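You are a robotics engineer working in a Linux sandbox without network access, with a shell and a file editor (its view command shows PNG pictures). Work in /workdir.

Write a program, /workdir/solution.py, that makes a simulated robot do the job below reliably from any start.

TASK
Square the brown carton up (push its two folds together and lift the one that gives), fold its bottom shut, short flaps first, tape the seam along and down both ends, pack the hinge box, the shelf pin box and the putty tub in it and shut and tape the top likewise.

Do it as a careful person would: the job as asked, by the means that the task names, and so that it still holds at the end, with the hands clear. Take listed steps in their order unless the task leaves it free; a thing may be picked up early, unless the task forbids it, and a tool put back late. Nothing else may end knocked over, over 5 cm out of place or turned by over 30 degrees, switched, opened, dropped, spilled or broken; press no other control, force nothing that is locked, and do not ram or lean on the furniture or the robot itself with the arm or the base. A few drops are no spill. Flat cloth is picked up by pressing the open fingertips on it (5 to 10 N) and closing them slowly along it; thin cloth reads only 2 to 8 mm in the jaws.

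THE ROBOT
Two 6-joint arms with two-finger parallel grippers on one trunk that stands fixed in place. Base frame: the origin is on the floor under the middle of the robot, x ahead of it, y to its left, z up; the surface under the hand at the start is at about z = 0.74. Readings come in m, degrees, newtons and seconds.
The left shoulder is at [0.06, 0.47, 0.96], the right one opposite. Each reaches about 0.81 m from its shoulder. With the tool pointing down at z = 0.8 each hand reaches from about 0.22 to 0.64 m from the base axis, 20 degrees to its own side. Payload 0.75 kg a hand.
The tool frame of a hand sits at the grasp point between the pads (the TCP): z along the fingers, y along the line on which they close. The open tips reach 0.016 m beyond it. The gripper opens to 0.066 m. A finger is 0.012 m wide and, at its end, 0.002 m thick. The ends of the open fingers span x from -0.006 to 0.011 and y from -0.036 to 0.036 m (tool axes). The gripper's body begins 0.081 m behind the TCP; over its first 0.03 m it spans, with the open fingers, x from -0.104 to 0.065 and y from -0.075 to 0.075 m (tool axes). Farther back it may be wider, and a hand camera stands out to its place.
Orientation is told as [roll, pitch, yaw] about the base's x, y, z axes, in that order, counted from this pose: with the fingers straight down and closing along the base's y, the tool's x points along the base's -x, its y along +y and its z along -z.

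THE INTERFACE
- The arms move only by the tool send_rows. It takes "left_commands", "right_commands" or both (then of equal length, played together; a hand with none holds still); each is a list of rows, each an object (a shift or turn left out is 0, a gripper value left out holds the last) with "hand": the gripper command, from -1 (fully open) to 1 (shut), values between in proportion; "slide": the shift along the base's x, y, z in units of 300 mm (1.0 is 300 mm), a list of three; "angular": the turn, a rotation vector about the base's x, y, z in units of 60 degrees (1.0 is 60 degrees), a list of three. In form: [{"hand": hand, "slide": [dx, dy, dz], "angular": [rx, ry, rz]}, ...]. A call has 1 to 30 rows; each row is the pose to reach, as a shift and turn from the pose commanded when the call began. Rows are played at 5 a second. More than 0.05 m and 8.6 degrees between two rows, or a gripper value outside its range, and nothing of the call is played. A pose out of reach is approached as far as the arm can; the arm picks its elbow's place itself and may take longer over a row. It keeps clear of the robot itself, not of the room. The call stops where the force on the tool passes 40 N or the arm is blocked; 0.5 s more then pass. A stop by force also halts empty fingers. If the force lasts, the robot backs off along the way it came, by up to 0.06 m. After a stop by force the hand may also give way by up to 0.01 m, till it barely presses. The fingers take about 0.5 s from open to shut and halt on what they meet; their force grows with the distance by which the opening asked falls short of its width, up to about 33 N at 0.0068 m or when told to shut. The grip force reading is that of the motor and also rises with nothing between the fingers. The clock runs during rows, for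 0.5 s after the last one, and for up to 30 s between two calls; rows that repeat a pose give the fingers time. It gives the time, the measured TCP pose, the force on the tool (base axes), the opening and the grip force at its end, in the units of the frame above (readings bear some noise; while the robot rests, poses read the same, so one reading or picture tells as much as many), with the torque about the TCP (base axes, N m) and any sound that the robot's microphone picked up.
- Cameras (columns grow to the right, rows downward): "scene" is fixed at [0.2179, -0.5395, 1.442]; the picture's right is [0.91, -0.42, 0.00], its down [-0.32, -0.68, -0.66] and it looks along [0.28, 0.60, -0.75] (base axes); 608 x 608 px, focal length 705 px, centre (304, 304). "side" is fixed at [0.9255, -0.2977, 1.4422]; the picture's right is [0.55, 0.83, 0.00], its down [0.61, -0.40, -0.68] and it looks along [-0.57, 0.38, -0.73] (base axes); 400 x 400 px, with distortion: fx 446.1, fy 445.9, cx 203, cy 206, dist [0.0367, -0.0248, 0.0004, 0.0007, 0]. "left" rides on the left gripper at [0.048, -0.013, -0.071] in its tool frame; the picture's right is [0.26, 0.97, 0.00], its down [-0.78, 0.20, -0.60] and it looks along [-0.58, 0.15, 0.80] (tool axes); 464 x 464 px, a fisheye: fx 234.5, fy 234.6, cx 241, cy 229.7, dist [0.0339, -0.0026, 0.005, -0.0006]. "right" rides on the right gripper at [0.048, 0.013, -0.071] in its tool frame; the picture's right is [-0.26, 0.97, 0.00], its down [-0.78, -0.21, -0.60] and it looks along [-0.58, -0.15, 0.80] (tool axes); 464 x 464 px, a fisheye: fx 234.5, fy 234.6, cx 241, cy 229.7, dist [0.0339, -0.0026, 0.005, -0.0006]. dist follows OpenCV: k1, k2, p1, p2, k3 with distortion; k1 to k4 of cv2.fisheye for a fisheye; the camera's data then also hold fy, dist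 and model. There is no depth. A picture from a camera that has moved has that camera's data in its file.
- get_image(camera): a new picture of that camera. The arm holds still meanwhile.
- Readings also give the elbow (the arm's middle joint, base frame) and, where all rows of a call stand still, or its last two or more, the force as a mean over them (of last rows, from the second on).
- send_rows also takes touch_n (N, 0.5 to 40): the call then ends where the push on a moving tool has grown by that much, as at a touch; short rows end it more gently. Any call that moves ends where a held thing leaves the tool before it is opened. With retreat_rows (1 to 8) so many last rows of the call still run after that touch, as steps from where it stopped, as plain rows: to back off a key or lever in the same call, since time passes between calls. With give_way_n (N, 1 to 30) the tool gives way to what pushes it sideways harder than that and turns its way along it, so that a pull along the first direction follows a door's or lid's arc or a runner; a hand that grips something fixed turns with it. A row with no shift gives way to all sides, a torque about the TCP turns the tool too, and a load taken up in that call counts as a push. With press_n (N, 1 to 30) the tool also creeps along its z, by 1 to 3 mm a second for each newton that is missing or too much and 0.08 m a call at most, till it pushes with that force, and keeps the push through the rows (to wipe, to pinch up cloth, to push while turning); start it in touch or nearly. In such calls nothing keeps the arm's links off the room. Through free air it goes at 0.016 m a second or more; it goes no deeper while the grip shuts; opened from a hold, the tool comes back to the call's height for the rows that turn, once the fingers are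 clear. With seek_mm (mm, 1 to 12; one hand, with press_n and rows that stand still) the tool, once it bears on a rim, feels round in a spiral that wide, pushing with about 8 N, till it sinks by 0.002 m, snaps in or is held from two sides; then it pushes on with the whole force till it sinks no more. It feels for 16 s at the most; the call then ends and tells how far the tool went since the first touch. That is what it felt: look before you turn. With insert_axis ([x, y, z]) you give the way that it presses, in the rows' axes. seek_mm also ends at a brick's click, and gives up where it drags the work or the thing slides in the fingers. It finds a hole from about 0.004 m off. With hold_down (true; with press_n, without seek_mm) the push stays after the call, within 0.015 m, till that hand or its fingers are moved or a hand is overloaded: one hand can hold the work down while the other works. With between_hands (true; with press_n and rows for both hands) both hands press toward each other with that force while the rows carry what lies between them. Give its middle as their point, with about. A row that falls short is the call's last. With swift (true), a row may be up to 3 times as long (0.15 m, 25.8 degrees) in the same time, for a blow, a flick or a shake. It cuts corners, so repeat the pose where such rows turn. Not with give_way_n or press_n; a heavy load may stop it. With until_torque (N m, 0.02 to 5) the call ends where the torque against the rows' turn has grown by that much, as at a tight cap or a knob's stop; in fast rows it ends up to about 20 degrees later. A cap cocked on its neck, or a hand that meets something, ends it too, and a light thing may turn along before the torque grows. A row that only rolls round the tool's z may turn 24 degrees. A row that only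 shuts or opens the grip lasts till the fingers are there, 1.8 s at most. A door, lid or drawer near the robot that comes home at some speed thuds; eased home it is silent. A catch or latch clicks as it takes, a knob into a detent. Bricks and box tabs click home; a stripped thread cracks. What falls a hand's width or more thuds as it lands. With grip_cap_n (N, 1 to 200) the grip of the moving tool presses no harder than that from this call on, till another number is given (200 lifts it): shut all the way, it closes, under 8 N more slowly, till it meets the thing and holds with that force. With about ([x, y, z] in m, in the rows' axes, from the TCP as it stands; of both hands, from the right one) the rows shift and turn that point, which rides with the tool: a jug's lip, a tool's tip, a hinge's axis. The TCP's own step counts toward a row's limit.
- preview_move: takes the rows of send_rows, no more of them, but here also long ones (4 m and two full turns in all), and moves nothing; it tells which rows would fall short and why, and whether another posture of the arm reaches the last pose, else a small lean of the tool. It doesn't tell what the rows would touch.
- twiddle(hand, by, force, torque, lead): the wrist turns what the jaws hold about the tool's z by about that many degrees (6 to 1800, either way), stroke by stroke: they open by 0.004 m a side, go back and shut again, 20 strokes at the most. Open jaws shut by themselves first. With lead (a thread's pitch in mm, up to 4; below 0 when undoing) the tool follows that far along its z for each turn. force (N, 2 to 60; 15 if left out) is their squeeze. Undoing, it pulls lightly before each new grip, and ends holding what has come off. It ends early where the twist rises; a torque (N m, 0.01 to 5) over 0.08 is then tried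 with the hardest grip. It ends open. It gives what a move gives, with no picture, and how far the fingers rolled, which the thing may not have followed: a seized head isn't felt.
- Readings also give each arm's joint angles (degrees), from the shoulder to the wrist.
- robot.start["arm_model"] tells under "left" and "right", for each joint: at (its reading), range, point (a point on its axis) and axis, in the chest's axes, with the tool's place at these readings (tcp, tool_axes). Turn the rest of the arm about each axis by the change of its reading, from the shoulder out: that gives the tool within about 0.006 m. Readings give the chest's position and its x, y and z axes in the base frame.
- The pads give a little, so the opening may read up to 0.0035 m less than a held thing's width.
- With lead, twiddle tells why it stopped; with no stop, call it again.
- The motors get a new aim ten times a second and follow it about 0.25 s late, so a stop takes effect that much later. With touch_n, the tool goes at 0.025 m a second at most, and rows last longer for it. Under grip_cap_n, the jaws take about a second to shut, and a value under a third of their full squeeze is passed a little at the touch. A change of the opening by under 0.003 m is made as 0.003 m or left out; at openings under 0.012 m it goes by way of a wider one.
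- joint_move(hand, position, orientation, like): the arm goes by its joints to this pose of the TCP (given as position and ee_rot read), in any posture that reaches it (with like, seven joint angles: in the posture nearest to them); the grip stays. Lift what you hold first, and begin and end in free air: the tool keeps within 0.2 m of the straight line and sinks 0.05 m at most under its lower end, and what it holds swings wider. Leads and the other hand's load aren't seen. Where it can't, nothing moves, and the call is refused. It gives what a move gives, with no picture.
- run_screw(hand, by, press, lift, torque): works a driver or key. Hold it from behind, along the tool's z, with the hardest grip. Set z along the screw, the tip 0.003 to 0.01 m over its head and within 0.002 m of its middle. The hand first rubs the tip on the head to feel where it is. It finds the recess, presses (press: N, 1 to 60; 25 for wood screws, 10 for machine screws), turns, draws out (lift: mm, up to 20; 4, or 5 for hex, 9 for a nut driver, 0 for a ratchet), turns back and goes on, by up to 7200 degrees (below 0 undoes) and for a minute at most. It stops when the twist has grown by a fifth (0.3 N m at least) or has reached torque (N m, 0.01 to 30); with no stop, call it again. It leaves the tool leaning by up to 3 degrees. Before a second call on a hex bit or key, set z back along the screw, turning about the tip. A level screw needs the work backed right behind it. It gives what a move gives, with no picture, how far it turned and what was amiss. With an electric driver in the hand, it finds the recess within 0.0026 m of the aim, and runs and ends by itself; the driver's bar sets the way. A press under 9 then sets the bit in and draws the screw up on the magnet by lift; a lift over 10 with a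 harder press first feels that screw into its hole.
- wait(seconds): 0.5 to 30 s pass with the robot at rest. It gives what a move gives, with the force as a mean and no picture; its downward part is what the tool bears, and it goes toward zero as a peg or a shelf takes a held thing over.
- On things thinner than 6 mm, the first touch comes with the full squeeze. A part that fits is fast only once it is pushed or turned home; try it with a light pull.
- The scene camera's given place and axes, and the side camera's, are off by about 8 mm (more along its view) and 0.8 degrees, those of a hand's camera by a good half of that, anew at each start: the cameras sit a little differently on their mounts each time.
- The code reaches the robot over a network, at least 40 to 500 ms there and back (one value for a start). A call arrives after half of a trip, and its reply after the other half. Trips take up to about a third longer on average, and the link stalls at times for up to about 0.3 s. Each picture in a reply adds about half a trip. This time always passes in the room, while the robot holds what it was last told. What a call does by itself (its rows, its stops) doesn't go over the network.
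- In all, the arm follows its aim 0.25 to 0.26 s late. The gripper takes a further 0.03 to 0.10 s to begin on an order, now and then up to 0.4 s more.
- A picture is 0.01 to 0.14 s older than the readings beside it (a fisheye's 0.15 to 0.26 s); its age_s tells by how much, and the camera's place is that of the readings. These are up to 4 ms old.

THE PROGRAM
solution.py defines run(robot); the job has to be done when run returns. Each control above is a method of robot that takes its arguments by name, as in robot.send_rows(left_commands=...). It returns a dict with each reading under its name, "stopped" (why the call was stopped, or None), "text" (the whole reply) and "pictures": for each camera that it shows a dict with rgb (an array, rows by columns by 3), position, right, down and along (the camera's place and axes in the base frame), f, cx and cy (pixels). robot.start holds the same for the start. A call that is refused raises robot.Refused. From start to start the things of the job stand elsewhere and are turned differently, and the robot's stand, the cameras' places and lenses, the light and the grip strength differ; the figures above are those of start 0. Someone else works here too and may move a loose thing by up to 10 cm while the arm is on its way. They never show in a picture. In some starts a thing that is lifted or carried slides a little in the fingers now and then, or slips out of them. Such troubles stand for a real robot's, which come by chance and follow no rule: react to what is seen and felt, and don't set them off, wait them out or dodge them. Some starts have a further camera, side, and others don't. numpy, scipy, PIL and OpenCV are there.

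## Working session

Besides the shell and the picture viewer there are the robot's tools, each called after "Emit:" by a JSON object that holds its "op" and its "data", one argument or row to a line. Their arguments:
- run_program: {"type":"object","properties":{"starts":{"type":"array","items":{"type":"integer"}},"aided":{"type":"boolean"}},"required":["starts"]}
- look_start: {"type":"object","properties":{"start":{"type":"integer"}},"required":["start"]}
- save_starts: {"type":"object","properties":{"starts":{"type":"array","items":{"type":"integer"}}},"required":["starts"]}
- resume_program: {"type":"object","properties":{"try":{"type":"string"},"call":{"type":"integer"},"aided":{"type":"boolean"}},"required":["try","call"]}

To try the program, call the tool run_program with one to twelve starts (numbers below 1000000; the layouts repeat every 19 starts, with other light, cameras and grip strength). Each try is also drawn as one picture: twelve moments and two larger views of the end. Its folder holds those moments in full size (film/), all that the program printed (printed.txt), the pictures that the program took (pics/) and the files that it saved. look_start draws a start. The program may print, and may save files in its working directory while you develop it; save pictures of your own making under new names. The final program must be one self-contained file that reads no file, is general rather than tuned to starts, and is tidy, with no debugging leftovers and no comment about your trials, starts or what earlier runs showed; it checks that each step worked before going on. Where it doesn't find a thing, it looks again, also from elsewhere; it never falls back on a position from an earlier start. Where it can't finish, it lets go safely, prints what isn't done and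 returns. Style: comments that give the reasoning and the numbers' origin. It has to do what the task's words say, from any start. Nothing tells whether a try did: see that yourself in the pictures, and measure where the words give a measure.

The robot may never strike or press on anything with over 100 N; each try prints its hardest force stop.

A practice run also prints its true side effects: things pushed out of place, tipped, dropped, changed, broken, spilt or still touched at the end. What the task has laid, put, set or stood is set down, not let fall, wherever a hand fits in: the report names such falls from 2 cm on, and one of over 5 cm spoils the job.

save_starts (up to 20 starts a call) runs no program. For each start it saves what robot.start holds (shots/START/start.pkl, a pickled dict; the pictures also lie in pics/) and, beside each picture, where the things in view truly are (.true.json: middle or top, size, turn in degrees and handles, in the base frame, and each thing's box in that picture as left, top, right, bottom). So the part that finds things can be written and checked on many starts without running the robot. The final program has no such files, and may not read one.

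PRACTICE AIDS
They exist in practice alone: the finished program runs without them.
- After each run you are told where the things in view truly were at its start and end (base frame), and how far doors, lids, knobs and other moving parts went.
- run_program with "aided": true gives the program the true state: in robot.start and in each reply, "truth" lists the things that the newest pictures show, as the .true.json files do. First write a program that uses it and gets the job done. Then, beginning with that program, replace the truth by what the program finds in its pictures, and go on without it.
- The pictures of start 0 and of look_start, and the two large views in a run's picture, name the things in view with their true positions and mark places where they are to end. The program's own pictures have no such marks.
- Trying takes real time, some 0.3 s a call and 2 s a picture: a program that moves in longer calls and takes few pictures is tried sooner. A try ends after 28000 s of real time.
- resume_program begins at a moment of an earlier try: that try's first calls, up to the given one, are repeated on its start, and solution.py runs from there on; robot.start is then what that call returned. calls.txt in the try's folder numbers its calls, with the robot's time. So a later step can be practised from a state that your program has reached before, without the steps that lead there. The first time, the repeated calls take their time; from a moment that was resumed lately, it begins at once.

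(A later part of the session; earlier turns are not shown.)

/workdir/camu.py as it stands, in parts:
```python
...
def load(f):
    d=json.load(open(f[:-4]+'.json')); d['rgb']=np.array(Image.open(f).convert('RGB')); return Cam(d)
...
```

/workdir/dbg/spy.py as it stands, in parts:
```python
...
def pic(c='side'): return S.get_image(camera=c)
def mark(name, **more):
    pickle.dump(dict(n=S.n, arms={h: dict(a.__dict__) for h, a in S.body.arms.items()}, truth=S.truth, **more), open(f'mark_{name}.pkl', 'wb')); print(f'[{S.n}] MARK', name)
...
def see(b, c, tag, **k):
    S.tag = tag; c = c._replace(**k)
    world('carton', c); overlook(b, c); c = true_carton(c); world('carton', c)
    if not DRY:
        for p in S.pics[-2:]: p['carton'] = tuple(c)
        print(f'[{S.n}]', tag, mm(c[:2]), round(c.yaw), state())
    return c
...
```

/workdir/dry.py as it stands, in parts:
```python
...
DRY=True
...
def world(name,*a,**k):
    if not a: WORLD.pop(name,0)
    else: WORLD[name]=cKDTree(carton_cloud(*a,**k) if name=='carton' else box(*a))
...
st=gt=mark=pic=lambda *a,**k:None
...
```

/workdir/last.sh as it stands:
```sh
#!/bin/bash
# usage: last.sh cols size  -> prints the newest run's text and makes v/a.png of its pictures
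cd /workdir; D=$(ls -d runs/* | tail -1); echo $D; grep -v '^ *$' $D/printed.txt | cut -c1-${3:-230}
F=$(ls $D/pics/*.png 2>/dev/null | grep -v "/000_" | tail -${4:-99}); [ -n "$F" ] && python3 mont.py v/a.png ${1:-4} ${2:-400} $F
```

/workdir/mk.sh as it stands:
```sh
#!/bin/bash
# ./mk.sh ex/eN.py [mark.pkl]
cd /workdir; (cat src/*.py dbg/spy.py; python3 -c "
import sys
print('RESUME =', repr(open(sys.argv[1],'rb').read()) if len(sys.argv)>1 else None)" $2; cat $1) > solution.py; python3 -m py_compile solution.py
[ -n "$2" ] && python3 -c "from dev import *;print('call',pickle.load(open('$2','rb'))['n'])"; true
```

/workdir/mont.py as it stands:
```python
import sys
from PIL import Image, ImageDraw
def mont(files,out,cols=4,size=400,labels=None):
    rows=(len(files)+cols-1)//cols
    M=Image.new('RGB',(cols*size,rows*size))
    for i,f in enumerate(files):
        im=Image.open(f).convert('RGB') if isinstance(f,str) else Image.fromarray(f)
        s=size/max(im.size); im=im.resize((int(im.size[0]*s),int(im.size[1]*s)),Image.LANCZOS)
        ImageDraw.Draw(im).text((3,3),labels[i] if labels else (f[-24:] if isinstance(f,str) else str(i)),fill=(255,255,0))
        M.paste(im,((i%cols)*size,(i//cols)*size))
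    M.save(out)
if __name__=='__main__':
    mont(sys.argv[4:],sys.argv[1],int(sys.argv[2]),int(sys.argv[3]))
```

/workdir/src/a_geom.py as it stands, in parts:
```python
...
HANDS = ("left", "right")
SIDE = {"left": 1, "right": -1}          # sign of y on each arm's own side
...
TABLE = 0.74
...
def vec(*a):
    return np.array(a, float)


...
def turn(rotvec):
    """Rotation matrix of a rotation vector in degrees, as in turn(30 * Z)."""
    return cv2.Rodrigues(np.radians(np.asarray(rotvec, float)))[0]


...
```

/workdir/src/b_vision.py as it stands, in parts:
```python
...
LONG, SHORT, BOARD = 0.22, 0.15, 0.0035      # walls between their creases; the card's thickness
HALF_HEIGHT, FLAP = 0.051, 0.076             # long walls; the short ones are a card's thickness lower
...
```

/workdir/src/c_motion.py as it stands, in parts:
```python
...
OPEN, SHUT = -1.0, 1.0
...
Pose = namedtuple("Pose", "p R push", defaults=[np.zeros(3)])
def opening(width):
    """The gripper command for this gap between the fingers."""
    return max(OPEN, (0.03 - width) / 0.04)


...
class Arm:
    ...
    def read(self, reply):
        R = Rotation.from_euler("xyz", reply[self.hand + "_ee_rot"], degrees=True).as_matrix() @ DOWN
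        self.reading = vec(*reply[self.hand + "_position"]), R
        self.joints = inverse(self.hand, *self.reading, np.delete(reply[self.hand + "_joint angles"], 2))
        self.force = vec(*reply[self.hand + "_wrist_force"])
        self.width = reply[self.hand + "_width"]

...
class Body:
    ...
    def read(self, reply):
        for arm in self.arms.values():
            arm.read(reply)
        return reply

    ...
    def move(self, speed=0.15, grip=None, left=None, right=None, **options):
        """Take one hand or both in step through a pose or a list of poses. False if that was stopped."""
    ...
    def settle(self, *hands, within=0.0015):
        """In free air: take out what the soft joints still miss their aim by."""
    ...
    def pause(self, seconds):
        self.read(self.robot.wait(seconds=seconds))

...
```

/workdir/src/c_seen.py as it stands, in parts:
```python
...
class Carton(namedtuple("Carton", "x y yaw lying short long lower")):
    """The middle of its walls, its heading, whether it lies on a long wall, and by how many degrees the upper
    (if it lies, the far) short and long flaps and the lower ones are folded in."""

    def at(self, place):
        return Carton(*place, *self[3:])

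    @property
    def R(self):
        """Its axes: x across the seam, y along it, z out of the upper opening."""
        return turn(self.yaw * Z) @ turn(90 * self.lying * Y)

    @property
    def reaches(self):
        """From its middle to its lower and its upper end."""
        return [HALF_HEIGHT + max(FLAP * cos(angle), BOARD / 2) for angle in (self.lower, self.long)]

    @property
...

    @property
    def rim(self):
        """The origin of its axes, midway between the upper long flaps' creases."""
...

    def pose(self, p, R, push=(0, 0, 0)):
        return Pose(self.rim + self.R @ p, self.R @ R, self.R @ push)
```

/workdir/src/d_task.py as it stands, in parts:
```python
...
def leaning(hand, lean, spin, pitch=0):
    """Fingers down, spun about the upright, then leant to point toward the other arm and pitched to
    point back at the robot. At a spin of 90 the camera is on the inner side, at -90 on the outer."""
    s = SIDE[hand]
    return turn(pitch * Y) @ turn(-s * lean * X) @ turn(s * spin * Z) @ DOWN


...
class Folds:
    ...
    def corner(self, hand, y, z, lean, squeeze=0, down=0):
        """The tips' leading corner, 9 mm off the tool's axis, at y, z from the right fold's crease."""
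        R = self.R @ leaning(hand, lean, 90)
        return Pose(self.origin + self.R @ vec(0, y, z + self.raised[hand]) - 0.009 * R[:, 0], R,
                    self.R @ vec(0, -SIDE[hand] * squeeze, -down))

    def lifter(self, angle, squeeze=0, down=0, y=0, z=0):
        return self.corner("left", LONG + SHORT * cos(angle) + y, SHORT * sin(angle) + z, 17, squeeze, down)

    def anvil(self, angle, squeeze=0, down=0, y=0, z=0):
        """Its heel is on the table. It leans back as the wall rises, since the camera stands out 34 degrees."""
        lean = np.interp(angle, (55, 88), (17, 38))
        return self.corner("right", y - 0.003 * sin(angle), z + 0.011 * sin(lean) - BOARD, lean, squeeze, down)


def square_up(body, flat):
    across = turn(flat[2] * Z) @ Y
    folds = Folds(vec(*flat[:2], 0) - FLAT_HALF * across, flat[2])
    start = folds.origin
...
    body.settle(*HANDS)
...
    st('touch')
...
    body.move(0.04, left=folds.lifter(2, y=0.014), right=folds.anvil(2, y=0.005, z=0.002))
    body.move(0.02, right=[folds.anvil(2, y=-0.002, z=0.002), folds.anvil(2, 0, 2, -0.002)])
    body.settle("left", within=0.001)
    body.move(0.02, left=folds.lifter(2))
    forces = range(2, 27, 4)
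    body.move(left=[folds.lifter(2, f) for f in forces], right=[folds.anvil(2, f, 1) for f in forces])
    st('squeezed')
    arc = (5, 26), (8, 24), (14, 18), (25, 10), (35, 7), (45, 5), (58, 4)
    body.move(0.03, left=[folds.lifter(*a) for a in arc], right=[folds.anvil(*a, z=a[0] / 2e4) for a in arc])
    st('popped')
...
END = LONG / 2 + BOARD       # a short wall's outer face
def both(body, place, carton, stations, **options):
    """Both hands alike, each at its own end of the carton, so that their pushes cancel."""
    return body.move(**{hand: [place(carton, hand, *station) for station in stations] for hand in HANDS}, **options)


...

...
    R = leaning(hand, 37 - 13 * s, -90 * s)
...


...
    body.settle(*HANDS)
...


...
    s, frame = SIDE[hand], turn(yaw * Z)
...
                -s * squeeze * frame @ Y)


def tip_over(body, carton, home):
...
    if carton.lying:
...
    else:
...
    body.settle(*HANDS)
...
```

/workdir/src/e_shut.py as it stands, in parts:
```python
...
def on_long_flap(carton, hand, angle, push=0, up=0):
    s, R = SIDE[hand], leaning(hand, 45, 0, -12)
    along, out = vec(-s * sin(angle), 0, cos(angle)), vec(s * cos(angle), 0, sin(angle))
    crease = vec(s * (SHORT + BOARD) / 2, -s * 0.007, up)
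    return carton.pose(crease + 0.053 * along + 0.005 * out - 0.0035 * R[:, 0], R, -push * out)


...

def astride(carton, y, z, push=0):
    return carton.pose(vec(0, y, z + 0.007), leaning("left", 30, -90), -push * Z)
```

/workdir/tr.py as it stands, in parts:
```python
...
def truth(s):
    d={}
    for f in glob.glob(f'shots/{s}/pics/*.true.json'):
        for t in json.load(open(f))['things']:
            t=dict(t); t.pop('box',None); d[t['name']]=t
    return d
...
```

Emit:
{"op": "run_program", "data": {
  "starts": [1,2,3],
  "aided": true
}}

```text
start 1: the program ran to its end; ended at 189 s after 86 calls; force stops 0; side effects: none; picture: runs/045_start1/film.png
truly, at the start (base frame, m): hinge box middle [0.431, 0.383, 0.77], turned -88.0 degrees; brown carton inside top [0.425, -0.045, 0.818], turned 90.0 degrees; shelf pin box middle [0.341, 0.374, 0.767], turned -80.0 degrees; putty tub middle [0.256, 0.366, 0.772], turned -84.0 degrees; brown carton left wall middle [0.38, -0.08, 0.748], turned to 2.0 degrees (shut 90.0, open 0.0); brown carton left top flap middle [0.295, -0.08, 0.748], turned to 0.0 degrees (shut 90.0, open 0.0); brown carton front top flap middle [0.291, -0.045, 0.742], turned to 0.0 degrees (shut 90.0, open 0.0); brown carton left bottom flap middle [0.465, -0.08, 0.748], turned to 0.0 degrees (shut 90.0, open 0.0); brown carton front bottom flap middle [0.469, -0.045, 0.742], turned to 0.0 degrees (shut 90.0, open 0.0); brown carton back wall middle [0.38, 0.105, 0.751], turned to 178.0 degrees (shut 90.0, open 0.0); brown carton back top flap middle [0.291, 0.105, 0.751], turned to 0.0 degrees (shut 90.0, open 0.0); brown carton back bottom flap middle [0.469, 0.105, 0.751], turned to 0.0 degrees (shut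 90.0, open 0.0); brown carton right wall middle [0.38, 0.14, 0.744], turned to 2.0 degrees (shut 90.0, open 0.0); returns board middle [0.346, 0.375, 0.746], turned -84.0 degrees; brown carton right top flap middle [0.295, 0.14, 0.744], turned to -0.0 degrees (shut 90.0, open 0.0); red tape gun middle [0.398, -0.26, 0.769], turned 7.0 degrees
truly, at the end (base frame, m): brown carton middle [0.451, 0.086, 0.866], turned 103.0 degrees; hinge box middle [0.431, 0.383, 0.77], turned -88.0 degrees; brown carton inside top [0.376, 0.069, 0.911], turned 103.0 degrees; shelf pin box middle [0.341, 0.374, 0.767], turned -80.0 degrees; putty tub middle [0.256, 0.366, 0.772], turned -84.0 degrees; brown carton left bottom flap middle [0.392, -0.003, 0.915], turned to 87.0 degrees (shut 90.0, open 0.0); brown carton right bottom flap middle [0.36, 0.141, 0.915], turned to 87.0 degrees (shut 90.0, open 0.0); brown carton left wall middle [0.4, -0.04, 0.866], turned to 89.9 degrees (shut 90.0, open 0.0); brown carton back bottom flap middle [0.33, 0.059, 0.941], turned to 50.6 degrees (shut 90.0, open 0.0); brown carton right wall middle [0.352, 0.178, 0.866], turned to 89.9 degrees (shut 90.0, open 0.0); brown carton front bottom flap middle [0.422, 0.08, 0.941], turned to 50.8 degrees (shut 90.0, open 0.0); brown carton back wall middle [0.301, 0.053, 0.866], turned to 90.1 degrees (shut 90.0, open 0.0); brown carton left top flap middle [0.4, -0.04, 0.782], turned to 0.0 degrees (shut 90.0, open 0.0); brown carton right top flap middle [0.352, 0.178, 0.782], turned to -0.0 degrees (shut 90.0, open 0.0); red tape gun middle [0.398, -0.262, 0.769], turned 7.0 degrees; returns board middle [0.346, 0.375, 0.746], turned -84.0 degrees
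truly, parts that move: brown carton left wall turns from 90 (shut) to 0 (open) degrees: 2 at the start, 2 to 133.9 on the way, 89.9 at the end; brown carton left top flap turns from 90 (shut) to 0 (open) degrees: 0 at the start, 0 to 0 on the way, 0 at the end; brown carton front top flap turns from 90 (shut) to 0 (open) degrees: 0 at the start, -0.9 to 5 on the way, 1 at the end; brown carton left bottom flap turns from 90 (shut) to 0 (open) degrees: 0 at the start, 0 to 101.1 on the way, 87 at the end; brown carton front bottom flap turns from 90 (shut) to 0 (open) degrees: 0 at the start, 0 to 90 on the way, 50.8 at the end; brown carton back wall turns from 90 (shut) to 0 (open) degrees: 178 at the start, 46.1 to 178 on the way, 90.1 at the end; brown carton back top flap turns from 90 (shut) to 0 (open) degrees: 0 at the start, -0.2 to 3.5 on the way, 0.1 at the end; brown carton back bottom flap turns from 90 (shut) to 0 (open) degrees: 0 at the start, 0 to 90 on the way, 50.6 at the end

start 2: the program ran to its end; ended at 144 s after 79 calls; force stops 0; side effects: none; picture: runs/045_start2/film.png
truly, at the start (base frame, m): hinge box middle [0.448, 0.367, 0.77], turned -98.0 degrees; brown carton inside top [0.425, -0.045, 0.818], turned 90.0 degrees; shelf pin box middle [0.358, 0.373, 0.767], turned -90.0 degrees; putty tub middle [0.273, 0.379, 0.772], turned -94.0 degrees; brown carton left wall middle [0.38, -0.08, 0.748], turned to 2.0 degrees (shut 90.0, open 0.0); brown carton left top flap middle [0.295, -0.08, 0.748], turned to 0.0 degrees (shut 90.0, open 0.0); brown carton front top flap middle [0.291, -0.045, 0.742], turned to 0.0 degrees (shut 90.0, open 0.0); brown carton left bottom flap middle [0.465, -0.08, 0.748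], turned to 0.0 degrees (shut 90.0, open 0.0); brown carton front bottom flap middle [0.469, -0.045, 0.742], turned to 0.0 degrees (shut 90.0, open 0.0); brown carton back wall middle [0.38, 0.105, 0.751], turned to 178.0 degrees (shut 90.0, open 0.0); brown carton back top flap middle [0.291, 0.105, 0.751], turned to 0.0 degrees (shut 90.0, open 0.0); returns board middle [0.363, 0.373, 0.746], turned -94.0 degrees; red tape gun middle [0.36, -0.261, 0.769], turned 9.0 degrees; brown carton back bottom flap middle [0.469, 0.105, 0.751], turned to 0.0 degrees (shut 90.0, open 0.0); brown carton right wall middle [0.38, 0.14, 0.744], turned to 2.0 degrees (shut 90.0, open 0.0); brown carton right top flap middle [0.295, 0.14, 0.744], turned to -0.0 degrees (shut 90.0, open 0.0)
truly, at the end (base frame, m): brown carton middle [0.303, 0.058, 0.742], turned 90.0 degrees; hinge box middle [0.448, 0.367, 0.77], turned -98.0 degrees; brown carton inside top [0.348, 0.058, 0.818], turned 90.0 degrees; shelf pin box middle [0.358, 0.373, 0.767], turned -90.0 degrees; putty tub middle [0.273, 0.379, 0.772], turned -94.0 degrees; brown carton back bottom flap middle [0.392, 0.071, 0.895], turned to 0.0 degrees (shut 90.0, open 0.0); brown carton left bottom flap middle [0.389, -0.047, 0.819], turned to 0.0 degrees (shut 90.0, open 0.0); brown carton right bottom flap middle [0.388, 0.177, 0.818], turned to -0.0 degrees (shut 90.0, open 0.0); brown carton back wall middle [0.303, 0.071, 0.895], turned to 95.0 degrees (shut 90.0, open 0.0); brown carton left wall middle [0.304, -0.048, 0.819], turned to 85.0 degrees (shut 90.0, open 0.0); brown carton right wall middle [0.303, 0.176, 0.818], turned to 85.0 degrees (shut 90.0, open 0.0); brown carton back top flap middle [0.214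, 0.07, 0.895], turned to 0.0 degrees (shut 90.0, open 0.0); brown carton left top flap middle [0.219, -0.048, 0.819], turned to 0.0 degrees (shut 90.0, open 0.0); brown carton right top flap middle [0.218, 0.176, 0.818], turned to 0.0 degrees (shut 90.0, open 0.0); red tape gun middle [0.358, -0.275, 0.769], turned 5.0 degrees; returns board middle [0.363, 0.373, 0.746], turned -94.0 degrees
truly, parts that move: brown carton left wall turns from 90 (shut) to 0 (open) degrees: 2 at the start, 2 to 134.7 on the way, 85 at the end; brown carton left top flap turns from 90 (shut) to 0 (open) degrees: 0 at the start, 0 to 0 on the way, 0 at the end; brown carton front top flap turns from 90 (shut) to 0 (open) degrees: 0 at the start, 0 to 2.7 on the way, 1.3 at the end; brown carton left bottom flap turns from 90 (shut) to 0 (open) degrees: 0 at the start, 0 to 0 on the way, 0 at the end; brown carton front bottom flap turns from 90 (shut) to 0 (open) degrees: 0 at the start, 0 to 0 on the way, 0 at the end; brown carton back wall turns from 90 (shut) to 0 (open) degrees: 178 at the start, 45.3 to 178 on the way, 95 at the end; brown carton back top flap turns from 90 (shut) to 0 (open) degrees: 0 at the start, 0 to 0 on the way, 0 at the end; brown carton back bottom flap turns from 90 (shut) to 0 (open) degrees: 0 at the start, 0 to 0 on the way, 0 at the end

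start 3: the program ran to its end; ended at 166 s after 82 calls; force stops 0; side effects: none; picture: runs/045_start3/film.png
truly, at the start (base frame, m): brown carton middle [0.35, -0.074, 0.742], turned 83.0 degrees; hinge box middle [0.467, 0.405, 0.77], turned -76.0 degrees; brown carton inside top [0.395, -0.079, 0.818], turned 83.0 degrees; shelf pin box middle [0.381, 0.378, 0.767], turned -68.0 degrees; putty tub middle [0.3, 0.353, 0.772], turned -73.0 degrees; returns board middle [0.386, 0.38, 0.746], turned -73.0 degrees; brown carton left top flap middle [0.262, -0.099, 0.748], turned to 0.0 degrees (shut 90.0, open 0.0); brown carton front top flap middle [0.262, -0.064, 0.742], turned to 0.0 degrees (shut 90.0, open 0.0); brown carton left wall middle [0.346, -0.109, 0.748], turned to 2.0 degrees (shut 90.0, open 0.0); brown carton back top flap middle [0.279, 0.085, 0.751], turned to 0.0 degrees (shut 90.0, open 0.0); brown carton left bottom flap middle [0.43, -0.119, 0.748], turned to 0.0 degrees (shut 90.0, open 0.0); brown carton back wall middle [0.368, 0.075, 0.751], turned to 178.0 degrees (shut 90.0, open 0.0); brown carton front bottom flap middle [0.438, -0.084, 0.742], turned to 0.0 degrees (shut 90.0, open 0.0); brown carton right top flap middle [0.287, 0.119, 0.744], turned to -0.0 degrees (shut 90.0, open 0.0); brown carton right wall middle [0.372, 0.11, 0.744], turned to 2.0 degrees (shut 90.0, open 0.0); brown carton back bottom flap middle [0.456, 0.064, 0.751], turned to 0.0 degrees (shut 90.0, open 0.0)
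truly, at the end (base frame, m): brown carton middle [0.423, 0.059, 0.866], turned 101.0 degrees; hinge box middle [0.467, 0.405, 0.77], turned -76.0 degrees; brown carton inside top [0.348, 0.044, 0.911], turned 101.0 degrees; shelf pin box middle [0.381, 0.378, 0.767], turned -68.0 degrees; putty tub middle [0.3, 0.353, 0.772], turned -73.0 degrees; brown carton left bottom flap middle [0.362, -0.028, 0.915], turned to 86.9 degrees (shut 90.0, open 0.0); brown carton right bottom flap middle [0.333, 0.116, 0.915], turned to 86.9 degrees (shut 90.0, open 0.0); brown carton front bottom flap middle [0.394, 0.053, 0.942], turned to 49.8 degrees (shut 90.0, open 0.0); brown carton left wall middle [0.369, -0.066, 0.866], turned to 89.9 degrees (shut 90.0, open 0.0); brown carton right wall middle [0.326, 0.154, 0.866], turned to 89.9 degrees (shut 90.0, open 0.0); brown carton back bottom flap middle [0.301, 0.035, 0.942], turned to 49.5 degrees (shut 90.0, open 0.0); brown carton back wall middle [0.272, 0.029, 0.866], turned to 90.1 degrees (shut 90.0, open 0.0); brown carton left top flap middle [0.369, -0.066, 0.782], turned to -0.0 degrees (shut 90.0, open 0.0); brown carton right top flap middle [0.326, 0.154, 0.782], turned to 0.3 degrees (shut 90.0, open 0.0); red tape gun middle [0.386, -0.295, 0.769], turned 10.0 degrees; brown carton front top flap middle [0.422, 0.059, 0.778], turned to 0.8 degrees (shut 90.0, open 0.0)
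truly, parts that move: brown carton left top flap turns from 90 (shut) to 0 (open) degrees: 0 at the start, 0 to 0 on the way, -0 at the end; brown carton front top flap turns from 90 (shut) to 0 (open) degrees: 0 at the start, -0.8 to 11.6 on the way, 0.8 at the end; brown carton left wall turns from 90 (shut) to 0 (open) degrees: 2 at the start, 2 to 134.5 on the way, 89.9 at the end; brown carton back top flap turns from 90 (shut) to 0 (open) degrees: 0 at the start, 0 to 3.1 on the way, 0.7 at the end; brown carton left bottom flap turns from 90 (shut) to 0 (open) degrees: 0 at the start, 0 to 100.8 on the way, 86.9 at the end; brown carton back wall turns from 90 (shut) to 0 (open) degrees: 178 at the start, 45.5 to 178 on the way, 90.1 at the end; brown carton front bottom flap turns from 90 (shut) to 0 (open) degrees: 0 at the start, 0 to 89.3 on the way, 49.8 at the end; brown carton right top flap turns from 90 (shut) to 0 (open) degrees: -0 at the start, -0 to 0.3 on the way, 0.3 at the end
```

```bash
cd /workdir; for d in $(ls -d runs/* | tail -3); do echo $d; grep -v '^ *$' $d/printed.txt | grep -v MARK | cut -c1-190; done
```

```text
runs/045_start1
[0.377 0.031 0.109]
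[24] touch L(378 271 741)e(1 2 3)F(-6 5 16) R(377 -174 741)e(-1 1 4)F(-4 -2 15) W=2 ton(380 -45 742) y90 t0
[26] shoved L(380 262 749)e(3 -1 3)F(-4 3 2) R(380 -133 745)e(2 0 2)F(-2 -2 2) W=2 ton(380 -14 743) y90 t1
[32] met L(379 251 747)e(2 2 1)F(-3 2 2) R(377 -138 742)e(-1 2 1)F(1 2 8) W=2 ton(380 -17 742) y90 t0
[33] squeezed L(379 249 748)e(2 -1 2)F(-5 27 2) R(379 -137 742)e(1 1 1)F(-3 -28 4) W=3 ton(382 -19 742) y90 t0
[34] popped L(378 178 870)e(0 -1 2)F(-0 2 -2) R(375 -139 742)e(-2 2 -2)F(5 1 -5) W=58 ton(380 -19 743) y89 t0
[39] bent L(378 134 852)e(-2 -3 0)F(-2 2 4) R(378 -200 898)e(-2 -2 1)F(4 2 -2) W=134 ton(381 119 742) y90 t0
[44] lying (382 122) 0 W=89
[50] turned L(320 179 905)e(0 0 1)F(0 7 2) R(318 -49 903)e(-2 -1 -1)F(1 -6 2) W=91
[56] up (374 68) -2 W=92 ton(451 68 866) y88 t90
[61] short L(403 149 910)e(2 3 -1)F(-3 5 3) R(397 -15 909)e(2 -2 -2)F(-4 -6 2) RB=94 FT=5 W=91 ton(456 69 866) y88 t90
[65] short (374 70) -2 LB=56 RB=55 W=91 ton(451 68 866) y88 t90
[67] pinned L(441 139 935)e(-0 -1 3)F(-2 2 16) R(309 4 937)e(-2 2 1)F(1 3 12) BB=3 LB=101 W=88 ton(450 68 866) y88 t90
[71] 50 L(418 141 935)e(3 3 -1)F(7 -5 6) R(325 7 934)e(-15 7 -2)F(-3 2 10) BB=50 FB=48 LB=100 BT=4 W=90 ton(446 73 866) y87 t90
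[72] unrolled L(445 140 936)e(3 0 4)F(-3 1 4) R(303 6 939)e(-9 4 3)F(1 2 2) BB=27 FB=26 LB=98 RB=94 W=89 ton(448 73 866) y89 t90
[76] caught (372 73) 2 BB=26 FB=25 LB=84 RB=84 W=90 ton(449 75 866) y92 t90
[82] shut L(403 75 921)e(3 4 -3)F(2 -1 7) R(345 78 923)e(-7 3 -1)F(0 2 8) W=90 ton(450 86 866) y103 t90
[86] roof (376 69) 13 BB=51 FB=51 LB=87 RB=87 W=90 ton(451 86 866) y103 t90
runs/045_start2
[0.384 0.035 0.252]
[26] touch L(383 274 741)e(-0 1 3)F(-7 5 20) R(384 -172 742)e(-1 -1 4)F(-4 -4 21) W=2 ton(380 -45 742) y90 t0
[28] shoved L(383 267 747)e(-0 -1 1)F(-3 2 3) R(386 -132 743)e(2 -3 -1)F(-2 -3 2) W=2 ton(380 -18 742) y90 t0
[32] met L(383 254 746)e(-0 0 0)F(-4 2 2) R(385 -135 742)e(-0 1 0)F(-0 0 10) W=2 ton(380 -17 742) y90 t0
[33] squeezed L(383 251 746)e(-0 -3 0)F(-5 27 3) R(387 -133 741)e(2 0 -0)F(-5 -28 2) W=2 ton(381 -19 742) y90 t0
[34] popped L(383 182 869)e(-1 -1 1)F(0 3 -2) R(383 -135 742)e(-2 1 -3)F(5 1 -3) W=57 ton(378 -19 743) y90 t0
[39] bent L(378 140 852)e(-2 -1 -1)F(-3 2 3) R(379 -194 900)e(-1 -0 1)F(5 2 -3) W=134 ton(372 122 742) y90 t0
[44] lying (373 123) -1 W=90
[50] turned L(320 183 905)e(-0 -1 0)F(-1 5 2) R(319 -41 907)e(-1 2 2)F(2 -4 2) FT=3 W=87
[56] up (304 64) -1 W=85
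[60] short L(330 145 910)e(1 1 -1)F(-1 2 0) R(328 -19 907)e(1 -3 -4)F(-2 -5 -1) W=85
[64] short (304 64) -1 W=85
[70] pinned L(365 139 921)e(-4 3 -11)F(1 0 2) R(240 -9 923)e(-3 -5 -14)F(1 2 3) W=85
[74] 50 L(339 137 926)e(-5 4 -11)F(4 -2 -2) R(268 -10 921)e(-2 -5 -15)F(-0 2 1) W=85
[75] unrolled L(369 137 928)e(-0 1 -4)F(-2 1 -2) R(242 -7 932)e(-0 -3 -4)F(1 2 -2) W=85
[79] caught (304 64) -1 W=85
runs/045_start3
[ 0.361 -0.001 -7.098]
[25] touch L(391 236 741)e(1 0 3)F(-3 3 19) R(335 -207 741)e(-0 -1 4)F(-4 -4 19) W=2 ton(350 -74 742) y83 t0
[27] shoved L(390 229 747)e(0 -0 1)F(-4 2 1) R(343 -164 744)e(3 0 1)F(-2 -3 2) W=2 ton(355 -44 742) y84 t0
[32] met L(390 217 746)e(2 2 -0)F(-4 3 2) R(340 -170 741)e(-0 0 -0)F(-1 -2 9) W=2 ton(354 -47 742) y84 t0
[33] squeezed L(390 215 746)e(2 -0 -1)F(-2 28 1) R(342 -168 742)e(2 1 1)F(-8 -30 2) W=2 ton(356 -50 742) y83 t0
[34] popped L(379 145 868)e(-1 -1 -0)F(-1 4 -2) R(339 -170 743)e(-1 1 -2)F(3 2 -4) W=58 ton(353 -50 743) y83 t1
[39] bent L(377 104 851)e(-3 -2 -1)F(-2 3 3) R(378 -229 898)e(-2 -0 0)F(5 2 -2) W=134 ton(375 91 742) y91 t0
[44] lying (376 92) 1 W=90 ton(376 92 742) y91 t0
[48] turned L(319 146 909)e(-1 -1 5)F(-1 9 6) R(323 -81 909)e(3 -1 5)F(-1 -9 6) FT=9 W=89 ton(419 34 840) y91 t57
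[54] up (346 35) 1 W=89 ton(422 35 866) y91 t90
[57] short L(369 117 910)e(0 2 -0)F(-3 4 2) R(372 -46 909)e(1 -2 -2)F(-3 -5 1) RB=93 FT=4 W=89 ton(427 38 866) y91 t90
[61] short (347 38) 1 LB=56 RB=54 FT=2 W=89 ton(424 38 866) y91 t90
[63] pinned L(409 109 935)e(-1 -2 3)F(2 -1 16) R(287 -32 936)e(-2 1 -0)F(1 4 10) BB=2 LB=101 BT=2 W=89 ton(422 37 866) y91 t90
[67] 50 L(390 113 937)e(6 5 0)F(9 -4 7) R(302 -26 934)e(-14 7 -2)F(-5 1 8) BB=47 FB=47 LB=98 BT=3 W=92 ton(420 44 866) y91 t90
[68] unrolled L(415 114 936)e(5 3 4)F(-2 2 4) R(282 -31 939)e(-7 3 3)F(1 2 1) BB=25 FB=25 BT=2 W=90 ton(421 45 866) y94 t90
[72] caught (344 38) 6 BB=24 FB=24 LB=83 RB=83 W=90 ton(420 46 866) y96 t90
[78] shut L(374 42 922)e(3 3 -2)F(2 0 5) R(317 42 924)e(-6 3 -0)F(-0 3 7) BB=88 FB=89 W=90 ton(422 59 866) y101 t90
[82] roof (348 44) 11 BB=50 FB=50 LB=87 RB=87 W=90 ton(423 59 866) y101 t90
```

```bash
cd /workdir
python3 - <<'E'
s=open('/workdir/src/d_task.py').read()
a=s.index("    body.move(grip=SHUT, left=folds.lifter(0, y=0.045"); b=s.index("    body.move(0.02, right=[folds.anvil(2, y=-0.002")
s=s[:a]+'''    body.move(grip=SHUT, left=folds.lifter(0, y=0.05, z=0.07), right=folds.corner("right", -0.01, 0.07, -10))
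    body.move(0.06, left=folds.lifter(0, y=0.05, z=0.01), right=folds.corner("right", -0.011, 0.01, -10))
    body.settle(*HANDS)
    body.move(0.02, left=folds.lifter(0, 0, 2, 0.05, -0.002), right=folds.corner("right", -0.011, -0.0055, -10, 0, 2))
    st('touch')
    folds.raised = {hand: arm.pose.p[2] - arm.aim.p[2] - 0.002 for hand, arm in body.arms.items()}
    body.move(left=folds.lifter(2, y=0.05), right=folds.corner("right", -0.011, -0.001, -10))
    folds.origin = start + 0.032 * across
    body.move(0.04, left=folds.lifter(2, y=0.014), right=folds.anvil(2, y=0.005, z=0.002))
'''+s[b:]
s=s.replace("    st('met')\n","").replace("    st('bent')\n","")
a=s.index('def clasp')
s=s[:a]+'''def on_short_wall(carton, hand, off=0, up=0, push=0):
    s, frame = SIDE[hand], turn(carton.yaw * Z)
    R = leaning(hand, 37 - 13 * s, -90 * s)
    top = carton.rim[2] + carton.lying * SHORT / 2
    spot = vec(0, s * (END + off), top - 0.02 + up) - (0.0035 - 0.0055 * s) * R[:, 0]
    return Pose(vec(carton.x, carton.y, 0) + frame @ spot, frame @ R, -s * push * frame @ Y)


def slide(body, carton, goal):
    """Push the carton to another place and heading between both open hands."""
    both(body, on_short_wall, carton, [(0.04, 0.11), (0.015,)], grip=OPEN)
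    body.settle(*HANDS)
    both(body, on_short_wall, carton, [(0,), (0, 0, 5)], speed=0.04)
    way = [carton.at(place) for place in np.linspace(carton[:3], goal, 9)]
    body.move(0.08, **{hand: [on_short_wall(step, hand, 0, 0, 5) for step in way] for hand in HANDS})
    both(body, on_short_wall, way[-1], [(0,), (0.012,)], speed=0.05)
    both(body, on_short_wall, way[-1], [(0.03, 0.11)])
    return way[-1]


def clasp(spot, hand, yaw, off=0, squeeze=0, tipped=0, up=0, lean=86):
    """The fingertips end-on against a short wall: only their ends grip on card."""
    s, frame = SIDE[hand], turn(yaw * Z)
    return Pose(spot + frame @ vec(0, s * (END + off), up), frame @ leaning(hand, lean, -90 - tipped),
                -s * squeeze * frame @ Y)


def tip_over(body, carton, home):
    """A quarter turn that brings the far side up. Held beyond its centre of mass, it hangs that way by itself."""
    if carton.lying:
        after, rise = carton.at(home)._replace(lying=False), 0
    else:
        after, rise = Carton(home[0] - 0.035, home[1], 0, True, 0, 0, 90), -0.012
    start = carton.middle + turn(carton.yaw * Z) @ vec(0.043, 0, rise)
    end, yaw = after.middle + vec(-rise, 0, 0.043), carton.yaw
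    clear = TABLE + math.hypot(start[2] - TABLE, end[2] - TABLE) + 0.015
    both(body, clasp, start, [(yaw, 0.04, 0, 0, 0.14, 45), (yaw, 0.015, 0, 0, 0.04, 75), (yaw, 0.01)], grip=opening(0.014))
    body.settle(*HANDS)
    both(body, clasp, start, [(yaw,), (yaw, 0, 7)], speed=0.04)
    top = vec(*end[:2], clear)
    way = [(start + (k, k, min(1, 0.15 + 1.8 * k)) * (top - start), (1 - k) * yaw, 90 * k) for k in np.linspace(0, 1, 7)]
    body.move(0.1, **{hand: [clasp(spot, hand, yaw, 0, 7, tipped) for spot, yaw, tipped in way] for hand in HANDS})
    st('turned')
    both(body, clasp, end, [(0, 0, 7, 90, 0.012)], speed=0.1)
    both(body, clasp, end, [(0, 0, 7, 90, 0.002), (0, 0, 0, 90, 0.002), (0, 0.008, 0, 90, 0.004)], speed=0.03)
    both(body, clasp, end, [(0, 0.015, 0, 90, 0.04, 75), (0, 0.04, 0, 40, 0.1, 55)])
    return after


'''
open('/workdir/src/d_task.py','w').write(s)
s=open('/workdir/src/e_shut.py').read()
s=s[:s.index('def on_short_wall')]+s[s.index('def astride'):]
s=s.replace('-s * 0.003, up)','-s * 0.007, up)')
open('/workdir/src/e_shut.py','w').write(s)
s=open('/workdir/src/c_seen.py').read()
a=s.index('    @property\n    def rim'); b=s.index('    def pose')
s=s[:a]+'''    @property
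    def middle(self):
        return vec(self.x, self.y, TABLE + (SHORT / 2 + BOARD if self.lying else self.reaches[0]))

    @property
    def rim(self):
        """The origin of its axes, midway between the upper long flaps' creases."""
        return self.middle + HALF_HEIGHT * self.R[:, 2]

'''+s[b:]
open('/workdir/src/c_seen.py','w').write(s)
E
cat > ex/f16.py <<'E'
def main(b):
    home,c=M['home'],M['c']
    c=see(b,slide(b,c,home),'lying'); world('carton'); c=see(b,tip_over(b,c,home),'up'); mark('up',home=home,c=c)
    if DRY:
        c=c._replace(short=90,long=90); world('carton'); c=see(b,tip_over(b,c,home),'up'); world('carton'); c=see(b,tip_over(b,c,home),'up')
E
./mk.sh ex/f16.py runs/045_start2/mark_lying.pkl && python3 dry.py y=.035
```

```text
call 44
<53> both:571 tip_over:616 Lcam/goods 1, Rcam/roll 1, Lwrist/goods 1, Rrail/roll 5, Rwrist/roll 2
<54> both:571 tip_over:618 Lcam/goods 6, Lwrist/goods 2, Rrail/roll 5, Rwrist/roll 1
<55> tip_over:621 main:814 L lim7 -3, L -step -357, R lim7 -4, R -step -356
<58> both:571 tip_over:625 L lim7 -1, L -step -352, R lim7 -1, R -step -351
<62> both:571 tip_over:616 Lcam/goods 6, Rcam/roll 5
<63> both:571 tip_over:618 Lcam/goods 9
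<64> tip_over:621 main:816 L lim7 -4, L -step -356, R lim7 -4, R -step -355
<66> both:571 tip_over:624 Rrail/roll 1, Lrail/goods 5
<67> both:571 tip_over:625 L lim7 -5, L -step -352, R lim7 -4, R -step -350
<71> both:571 tip_over:616 L lim7 8, Lcam/goods 2, Rcam/roll 1, Lwrist/goods 1, Rrail/roll 5, Rwrist/roll 2
<72> both:571 tip_over:618 L lim7 8, Lcam/goods 6, Lwrist/goods 2, Rrail/roll 5, Rwrist/roll 1
<73> tip_over:621 main:816 L lim7 -4, L -step -356, R lim7 -4, R -step -356, Rwrist/roll 5
<74> both:571 tip_over:623 Lrail/goods 3, Rrail/roll 5
<75> both:571 tip_over:624 Lrail/goods 1, Rrail/roll 2
<76> both:571 tip_over:625 L lim7 -1, L -step -352, R lim7 -1, R -step -351, Lrail/goods 2, Rrail/roll 3

time 91 calls 79
```

```bash
cd /workdir && cat tr.py | head -20; python3 - <<'E'
from dev import *
import json
for s in range(19):
    T={}
    for f in glob.glob(f'shots/{s}/pics/*.true.json'):
        d=json.load(open(f)); 
        for t in (d if isinstance(d,list) else d['things']): T[t['name']]=t
    i=T['brown carton inside']; yaw=i['yaw']-90; c=vec(*i['top'][:2],0)-.045*turn(yaw*Z)@X; flat=c+.075*turn(yaw*Z)@Y
    g=T['red tape gun']; G=turn(g['yaw']*Z); roll=vec(*g['handles'][0])+G@vec(.129,.027,0)
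    e=[]
    for n in ('putty tub','shelf pin box','hinge box'):
        t=T.get(n)
        if not t: e.append('   -   '); continue
        R=turn(t['yaw']*Z); P=[vec(*t['centre'])+R@vec(a*t['size'][0]/2,b*t['size'][1]/2,0) for a in (1,-1) for b in (1,-1)]
        e.append(f"{t['centre'][0]*1000:.0f}:{(min(p[1] for p in P)-flat[1])*1000:.0f}/{t['yaw']+90:+.0f}")
    print(s,(flat[:2]*1000).round(),yaw,'roll',round(roll[0]*1000),round((roll[1]+.055-flat[1])*1000),g['yaw'],*e)
E
```

```text
import json,glob,pickle
def truth(s):
    d={}
    for f in glob.glob(f'shots/{s}/pics/*.true.json'):
        for t in json.load(open(f))['things']:
            t=dict(t); t.pop('box',None); d[t['name']]=t
    return d
if __name__=='__main__':
    for k,v in sorted(truth(0).items()): print(v)
    for s in range(19):
        d=truth(s); st=pickle.load(open(f'shots/{s}/start.pkl','rb'))
        print(s, list(st['pictures']), st['left_position'], st['right_position'], st['chest position'], st['pictures']['scene']['position'])
        for n in ['brown carton','brown carton inside','red tape gun','hinge box','shelf pin box','putty tub','returns board']:
            if n in d: print('   ',n,{k:v for k,v in d[n].items() if k not in('name','tilt')})
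        print('    other', [n for n in d if not n.startswith('brown carton') and n not in ['red tape gun','hinge box','shelf pin box','putty tub','returns board']])
0 [380. -20.] 0.0 roll 417 -240 11.0 275:374/-1 360:361/+4 450:346/-4
1 [380.  30.] 0.0 roll 432 -222 7.0 256:306/+6 341:303/+10 431:302/+2
2 [380.  30.] 0.0 roll 393 -220 9.0 273:320/-4 358:306/+0 448:284/-8Traceback (most recent call last):
  File "<stdin>", line 9, in <module>
KeyError: 'red tape gun'
```

```bash
cd /workdir && python3 - <<'E'
from dev import *
from tr import truth
for s in range(3,19):
    T=truth(s)
    i=T['brown carton inside']; yaw=i['yaw']-90; c=vec(*i['top'][:2],0)-.045*turn(yaw*Z)@X; flat=c+.075*turn(yaw*Z)@Y
    g=T.get('red tape gun'); r='-'
    if g: G=turn(g['yaw']*Z); roll=vec(*g['handles'][0])+G@vec(.129,.027,0); r=(round(roll[0]*1000),round((roll[1]+.055-flat[1])*1000),g['yaw'],g['handles'][0][:2])
    e=[]
    for n in ('putty tub','shelf pin box','hinge box'):
        t=T.get(n)
        if not t: e.append('-'); continue
        R=turn(t['yaw']*Z); P=[vec(*t['centre'])+R@vec(a*t['size'][0]/2,b*t['size'][1]/2,0) for a in (1,-1) for b in (1,-1)]
        e.append(f"{t['centre'][0]*1000:.0f}:{(min(p[1] for p in P)-flat[1])*1000:.0f}/{t['yaw']+90:+.0f}")
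    print(s,(flat[:2]*1000).round(),yaw,r,*e)
E
```

```text
3 [359.   1.] -7.0 - 300:319/+17 381:334/+22 467:349/+14
4 [380.  30.] 0.0 - 515:354/+201 436:314/+206 352:271/+197
5 [354. -54.] -3.0 (473, -212, 5.0, [0.347, -0.359]) 276:324/+7 361:323/+11 450:323/+3
6 [380.  30.] 0.0 (426, -235, 4.0, [0.299, -0.296]) 315:289/+17 396:305/+22 482:320/+14
7 [380. -70.] 0.0 - 388:366/+2 473:357/+7 563:350/-1
8 [380.  30.] 0.0 - 253:312/-2 338:298/+2 428:281/-6
9 [380.  30.] 0.0 - 350:321/+8 435:322/+12 524:323/+4
10 [380.  30.] 0.0 (452, -250, 21.0, [0.341, -0.346]) 464:305/+153 389:337/+157 309:365/+149
11 [380.  30.] 0.0 (452, -262, 1.0, [0.323, -0.316]) 486:314/+160 406:334/+165 321:350/+157
12 [380. -70.] 0.0 - 557:347/+169 474:355/+173 385:358/+165
13 [380. -20.] 0.0 - 339:452/-87 344:367/-82 350:279/+270
14 [375.  22.] 1.0 (441, -256, -1.0, [0.312, -0.314]) 296:353/-7 380:335/-2 469:309/-10
15 [380. -20.] 0.0 - 288:362/-7 372:343/-2 462:317/-10
16 [364.  -7.] 0.0 - 531:363/+166 448:376/+171 361:383/+163
17 [380. -20.] 0.0 (412, -224, 8.0, [0.288, -0.344]) 511:325/+176 426:323/+180 336:313/+172
18 [380. -70.] 0.0 - 350:361/+3 435:353/+7 525:347/-1
```

```bash
cd /workdir
python3 - <<'E'
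s=open('/workdir/src/d_task.py').read()
a=s.index('def clasp')
s=s[:a]+'''def clasp(spot, hand, yaw, off=0, squeeze=0, up=0, lean=80):
    """The shut fingertips end-on against a short wall: only their ends grip on card."""
    s, frame = SIDE[hand], turn(yaw * Z)
    return Pose(spot + frame @ vec(0, s * (END + off), up), frame @ leaning(hand, lean, -75), -s * squeeze * frame @ Y)


def tip_over(body, carton, home):
    """A quarter turn that brings the far side up. Held beyond its centre of mass, it hangs that way by itself."""
    if carton.lying:
        after, rise = carton.at(home)._replace(lying=False), 0
    else:
        after, rise = Carton(home[0] - 0.035, home[1], 0, True, 0, 0, 90), -0.012
    start = carton.middle + turn(carton.yaw * Z) @ vec(0.043, 0, rise)
    end, yaw = after.middle + vec(-rise, 0, 0.043), carton.yaw
    top = vec(*end[:2], TABLE + math.hypot(start[2] - TABLE, end[2] - TABLE) + 0.015)
    both(body, clasp, start, [(yaw, 0.04, 0, 0.14, 45), (yaw, 0.015, 0, 0.04, 70), (yaw, 0.01)], grip=SHUT)
    body.settle(*HANDS)
    both(body, clasp, start, [(yaw,), (yaw, 0, 5)], speed=0.04)
    st('clasp')
    way = [(start + (k, k, min(1, 0.15 + 1.8 * k)) * (top - start), (1 - k) * yaw) for k in np.linspace(0, 1, 7)]
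    body.move(0.1, **{hand: [clasp(spot, hand, yaw, 0, 5) for spot, yaw in way] for hand in HANDS})
    st('turned'); pic('scene'); body.pause(2); st('later')
    both(body, clasp, end, [(0, 0, 5, 0.012)], speed=0.1)
    both(body, clasp, end, [(0, 0, 5, 0.002), (0, 0, 0, 0.002), (0, 0.008, 0, 0.004)], speed=0.03)
    both(body, clasp, end, [(0, 0.015, 0, 0.04, 70), (0, 0.04, 0, 0.1, 55)])
    return after


'''
open('/workdir/src/d_task.py','w').write(s)
E
./mk.sh ex/f16.py runs/045_start2/mark_lying.pkl && python3 dry.py y=.035
```

```text
call 44
<53> both:571 tip_over:615 Lrail/goods 5, Lcam/goods 2, Lwrist/goods 7, Rrail/roll 3, Rcam/roll 1, Rwrist/roll 2
<54> both:571 tip_over:617 Lrail/goods 5, Lcam/goods 2, Lwrist/goods 7, Rrail/roll 2, Rcam/roll 5, Rwrist/roll 1
<55> tip_over:620 main:813 Lcam/goods 7
<73> both:571 tip_over:615 Lrail/goods 6, Lcam/goods 1, Lwrist/goods 7, Rrail/roll 3, Rcam/roll 2, Rwrist/roll 3
<74> both:571 tip_over:617 Lrail/goods 5, Lcam/goods 1, Lwrist/goods 6, Rrail/roll 3, Rcam/roll 5, Rwrist/roll 3
<75> tip_over:620 main:815 Lcam/goods 6
<78> both:571 tip_over:623 Lcam/goods 3, Rcam/roll 2

time 75 calls 82
```

Emit:
{"op": "resume_program", "data": {
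  "try": "045_start2",
  "call": 44,
  "aided": true
}}

```text
start 2: the program ran to its end; ended at 118 s after 27 calls; force stops 0; side effects: none; picture: runs/046_start2/film.png
truly, at the start (base frame, m): hinge box middle [0.448, 0.367, 0.77], turned -98.0 degrees; brown carton inside top [0.425, -0.045, 0.818], turned 90.0 degrees; shelf pin box middle [0.358, 0.373, 0.767], turned -90.0 degrees; putty tub middle [0.273, 0.379, 0.772], turned -94.0 degrees; brown carton left wall middle [0.38, -0.08, 0.748], turned to 2.0 degrees (shut 90.0, open 0.0); brown carton left top flap middle [0.295, -0.08, 0.748], turned to 0.0 degrees (shut 90.0, open 0.0); brown carton front top flap middle [0.291, -0.045, 0.742], turned to 0.0 degrees (shut 90.0, open 0.0); brown carton left bottom flap middle [0.465, -0.08, 0.748], turned to 0.0 degrees (shut 90.0, open 0.0); brown carton front bottom flap middle [0.469, -0.045, 0.742], turned to 0.0 degrees (shut 90.0, open 0.0); brown carton back wall middle [0.38, 0.105, 0.751], turned to 178.0 degrees (shut 90.0, open 0.0); brown carton back top flap middle [0.291, 0.105, 0.751], turned to 0.0 degrees (shut 90.0, open 0.0); returns board middle [0.363, 0.373, 0.746], turned -94.0 degrees; red tape gun middle [0.36, -0.261, 0.769], turned 9.0 degrees; brown carton back bottom flap middle [0.469, 0.105, 0.751], turned to 0.0 degrees (shut 90.0, open 0.0); brown carton right wall middle [0.38, 0.14, 0.744], turned to 2.0 degrees (shut 90.0, open 0.0); brown carton right top flap middle [0.295, 0.14, 0.744], turned to -0.0 degrees (shut 90.0, open 0.0)
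truly, at the end (base frame, m): brown carton middle [0.448, 0.064, 0.866], turned 88.0 degrees; hinge box middle [0.448, 0.367, 0.77], turned -98.0 degrees; brown carton inside top [0.371, 0.067, 0.911], turned 88.0 degrees; shelf pin box middle [0.358, 0.373, 0.767], turned -90.0 degrees; putty tub middle [0.273, 0.379, 0.772], turned -94.0 degrees; brown carton left bottom flap middle [0.367, -0.044, 0.951], turned to 0.0 degrees (shut 90.0, open 0.0); brown carton right bottom flap middle [0.375, 0.179, 0.951], turned to -0.0 degrees (shut 90.0, open 0.0); brown carton left wall middle [0.367, -0.044, 0.866], turned to 89.4 degrees (shut 90.0, open 0.0); brown carton right wall middle [0.375, 0.179, 0.866], turned to 89.4 degrees (shut 90.0, open 0.0); brown carton front bottom flap middle [0.448, 0.064, 0.955], turned to 0.0 degrees (shut 90.0, open 0.0); brown carton back bottom flap middle [0.294, 0.071, 0.955], turned to 0.0 degrees (shut 90.0, open 0.0); brown carton back wall middle [0.294, 0.071, 0.866], turned to 90.6 degrees (shut 90.0, open 0.0); brown carton left top flap middle [0.367, -0.044, 0.782], turned to 0.0 degrees (shut 90.0, open 0.0); brown carton right top flap middle [0.375, 0.179, 0.782], turned to -0.0 degrees (shut 90.0, open 0.0); red tape gun middle [0.358, -0.275, 0.769], turned 5.0 degrees; returns board middle [0.363, 0.373, 0.746], turned -94.0 degrees
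truly, parts that move: brown carton left wall turns from 90 (shut) to 0 (open) degrees: 2 at the start, 2 to 134.7 on the way, 89.4 at the end; brown carton left top flap turns from 90 (shut) to 0 (open) degrees: 0 at the start, 0 to 0 on the way, 0 at the end; brown carton front top flap turns from 90 (shut) to 0 (open) degrees: 0 at the start, 0 to 0.2 on the way, 0.2 at the end; brown carton left bottom flap turns from 90 (shut) to 0 (open) degrees: 0 at the start, 0 to 0 on the way, 0 at the end; brown carton front bottom flap turns from 90 (shut) to 0 (open) degrees: 0 at the start, 0 to 0 on the way, 0 at the end; brown carton back wall turns from 90 (shut) to 0 (open) degrees: 178 at the start, 45.3 to 178 on the way, 90.6 at the end; brown carton back top flap turns from 90 (shut) to 0 (open) degrees: 0 at the start, 0 to 0.3 on the way, 0.3 at the end; brown carton back bottom flap turns from 90 (shut) to 0 (open) degrees: 0 at the start, 0 to 0 on the way, 0 at the end
```

```bash
cd /workdir && ./last.sh 3 400 200 5
```

```text
runs/046_start2
[56] lying (373 96) -1 W=90
[62] clasp L(420 208 821)e(2 -0 2)F(-0 5 -2) R(414 -17 819)e(-0 2 0)F(-3 -7 2) W=90
[63] turned L(369 184 942)e(-1 -0 -0)F(5 2 -4) R(368 -41 940)e(-2 2 -3)F(6 1 -4) W=90
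[65] later L(369 183 942)e(-1 -1 -0)F(4 3 -4) R(367 -42 939)e(-3 2 -3)F(5 -0 -5) W=90 ton(448 66 909) y89 t94
[71] up (371 68) -2 W=89 ton(448 64 866) y88 t90
[71] MARK up
```

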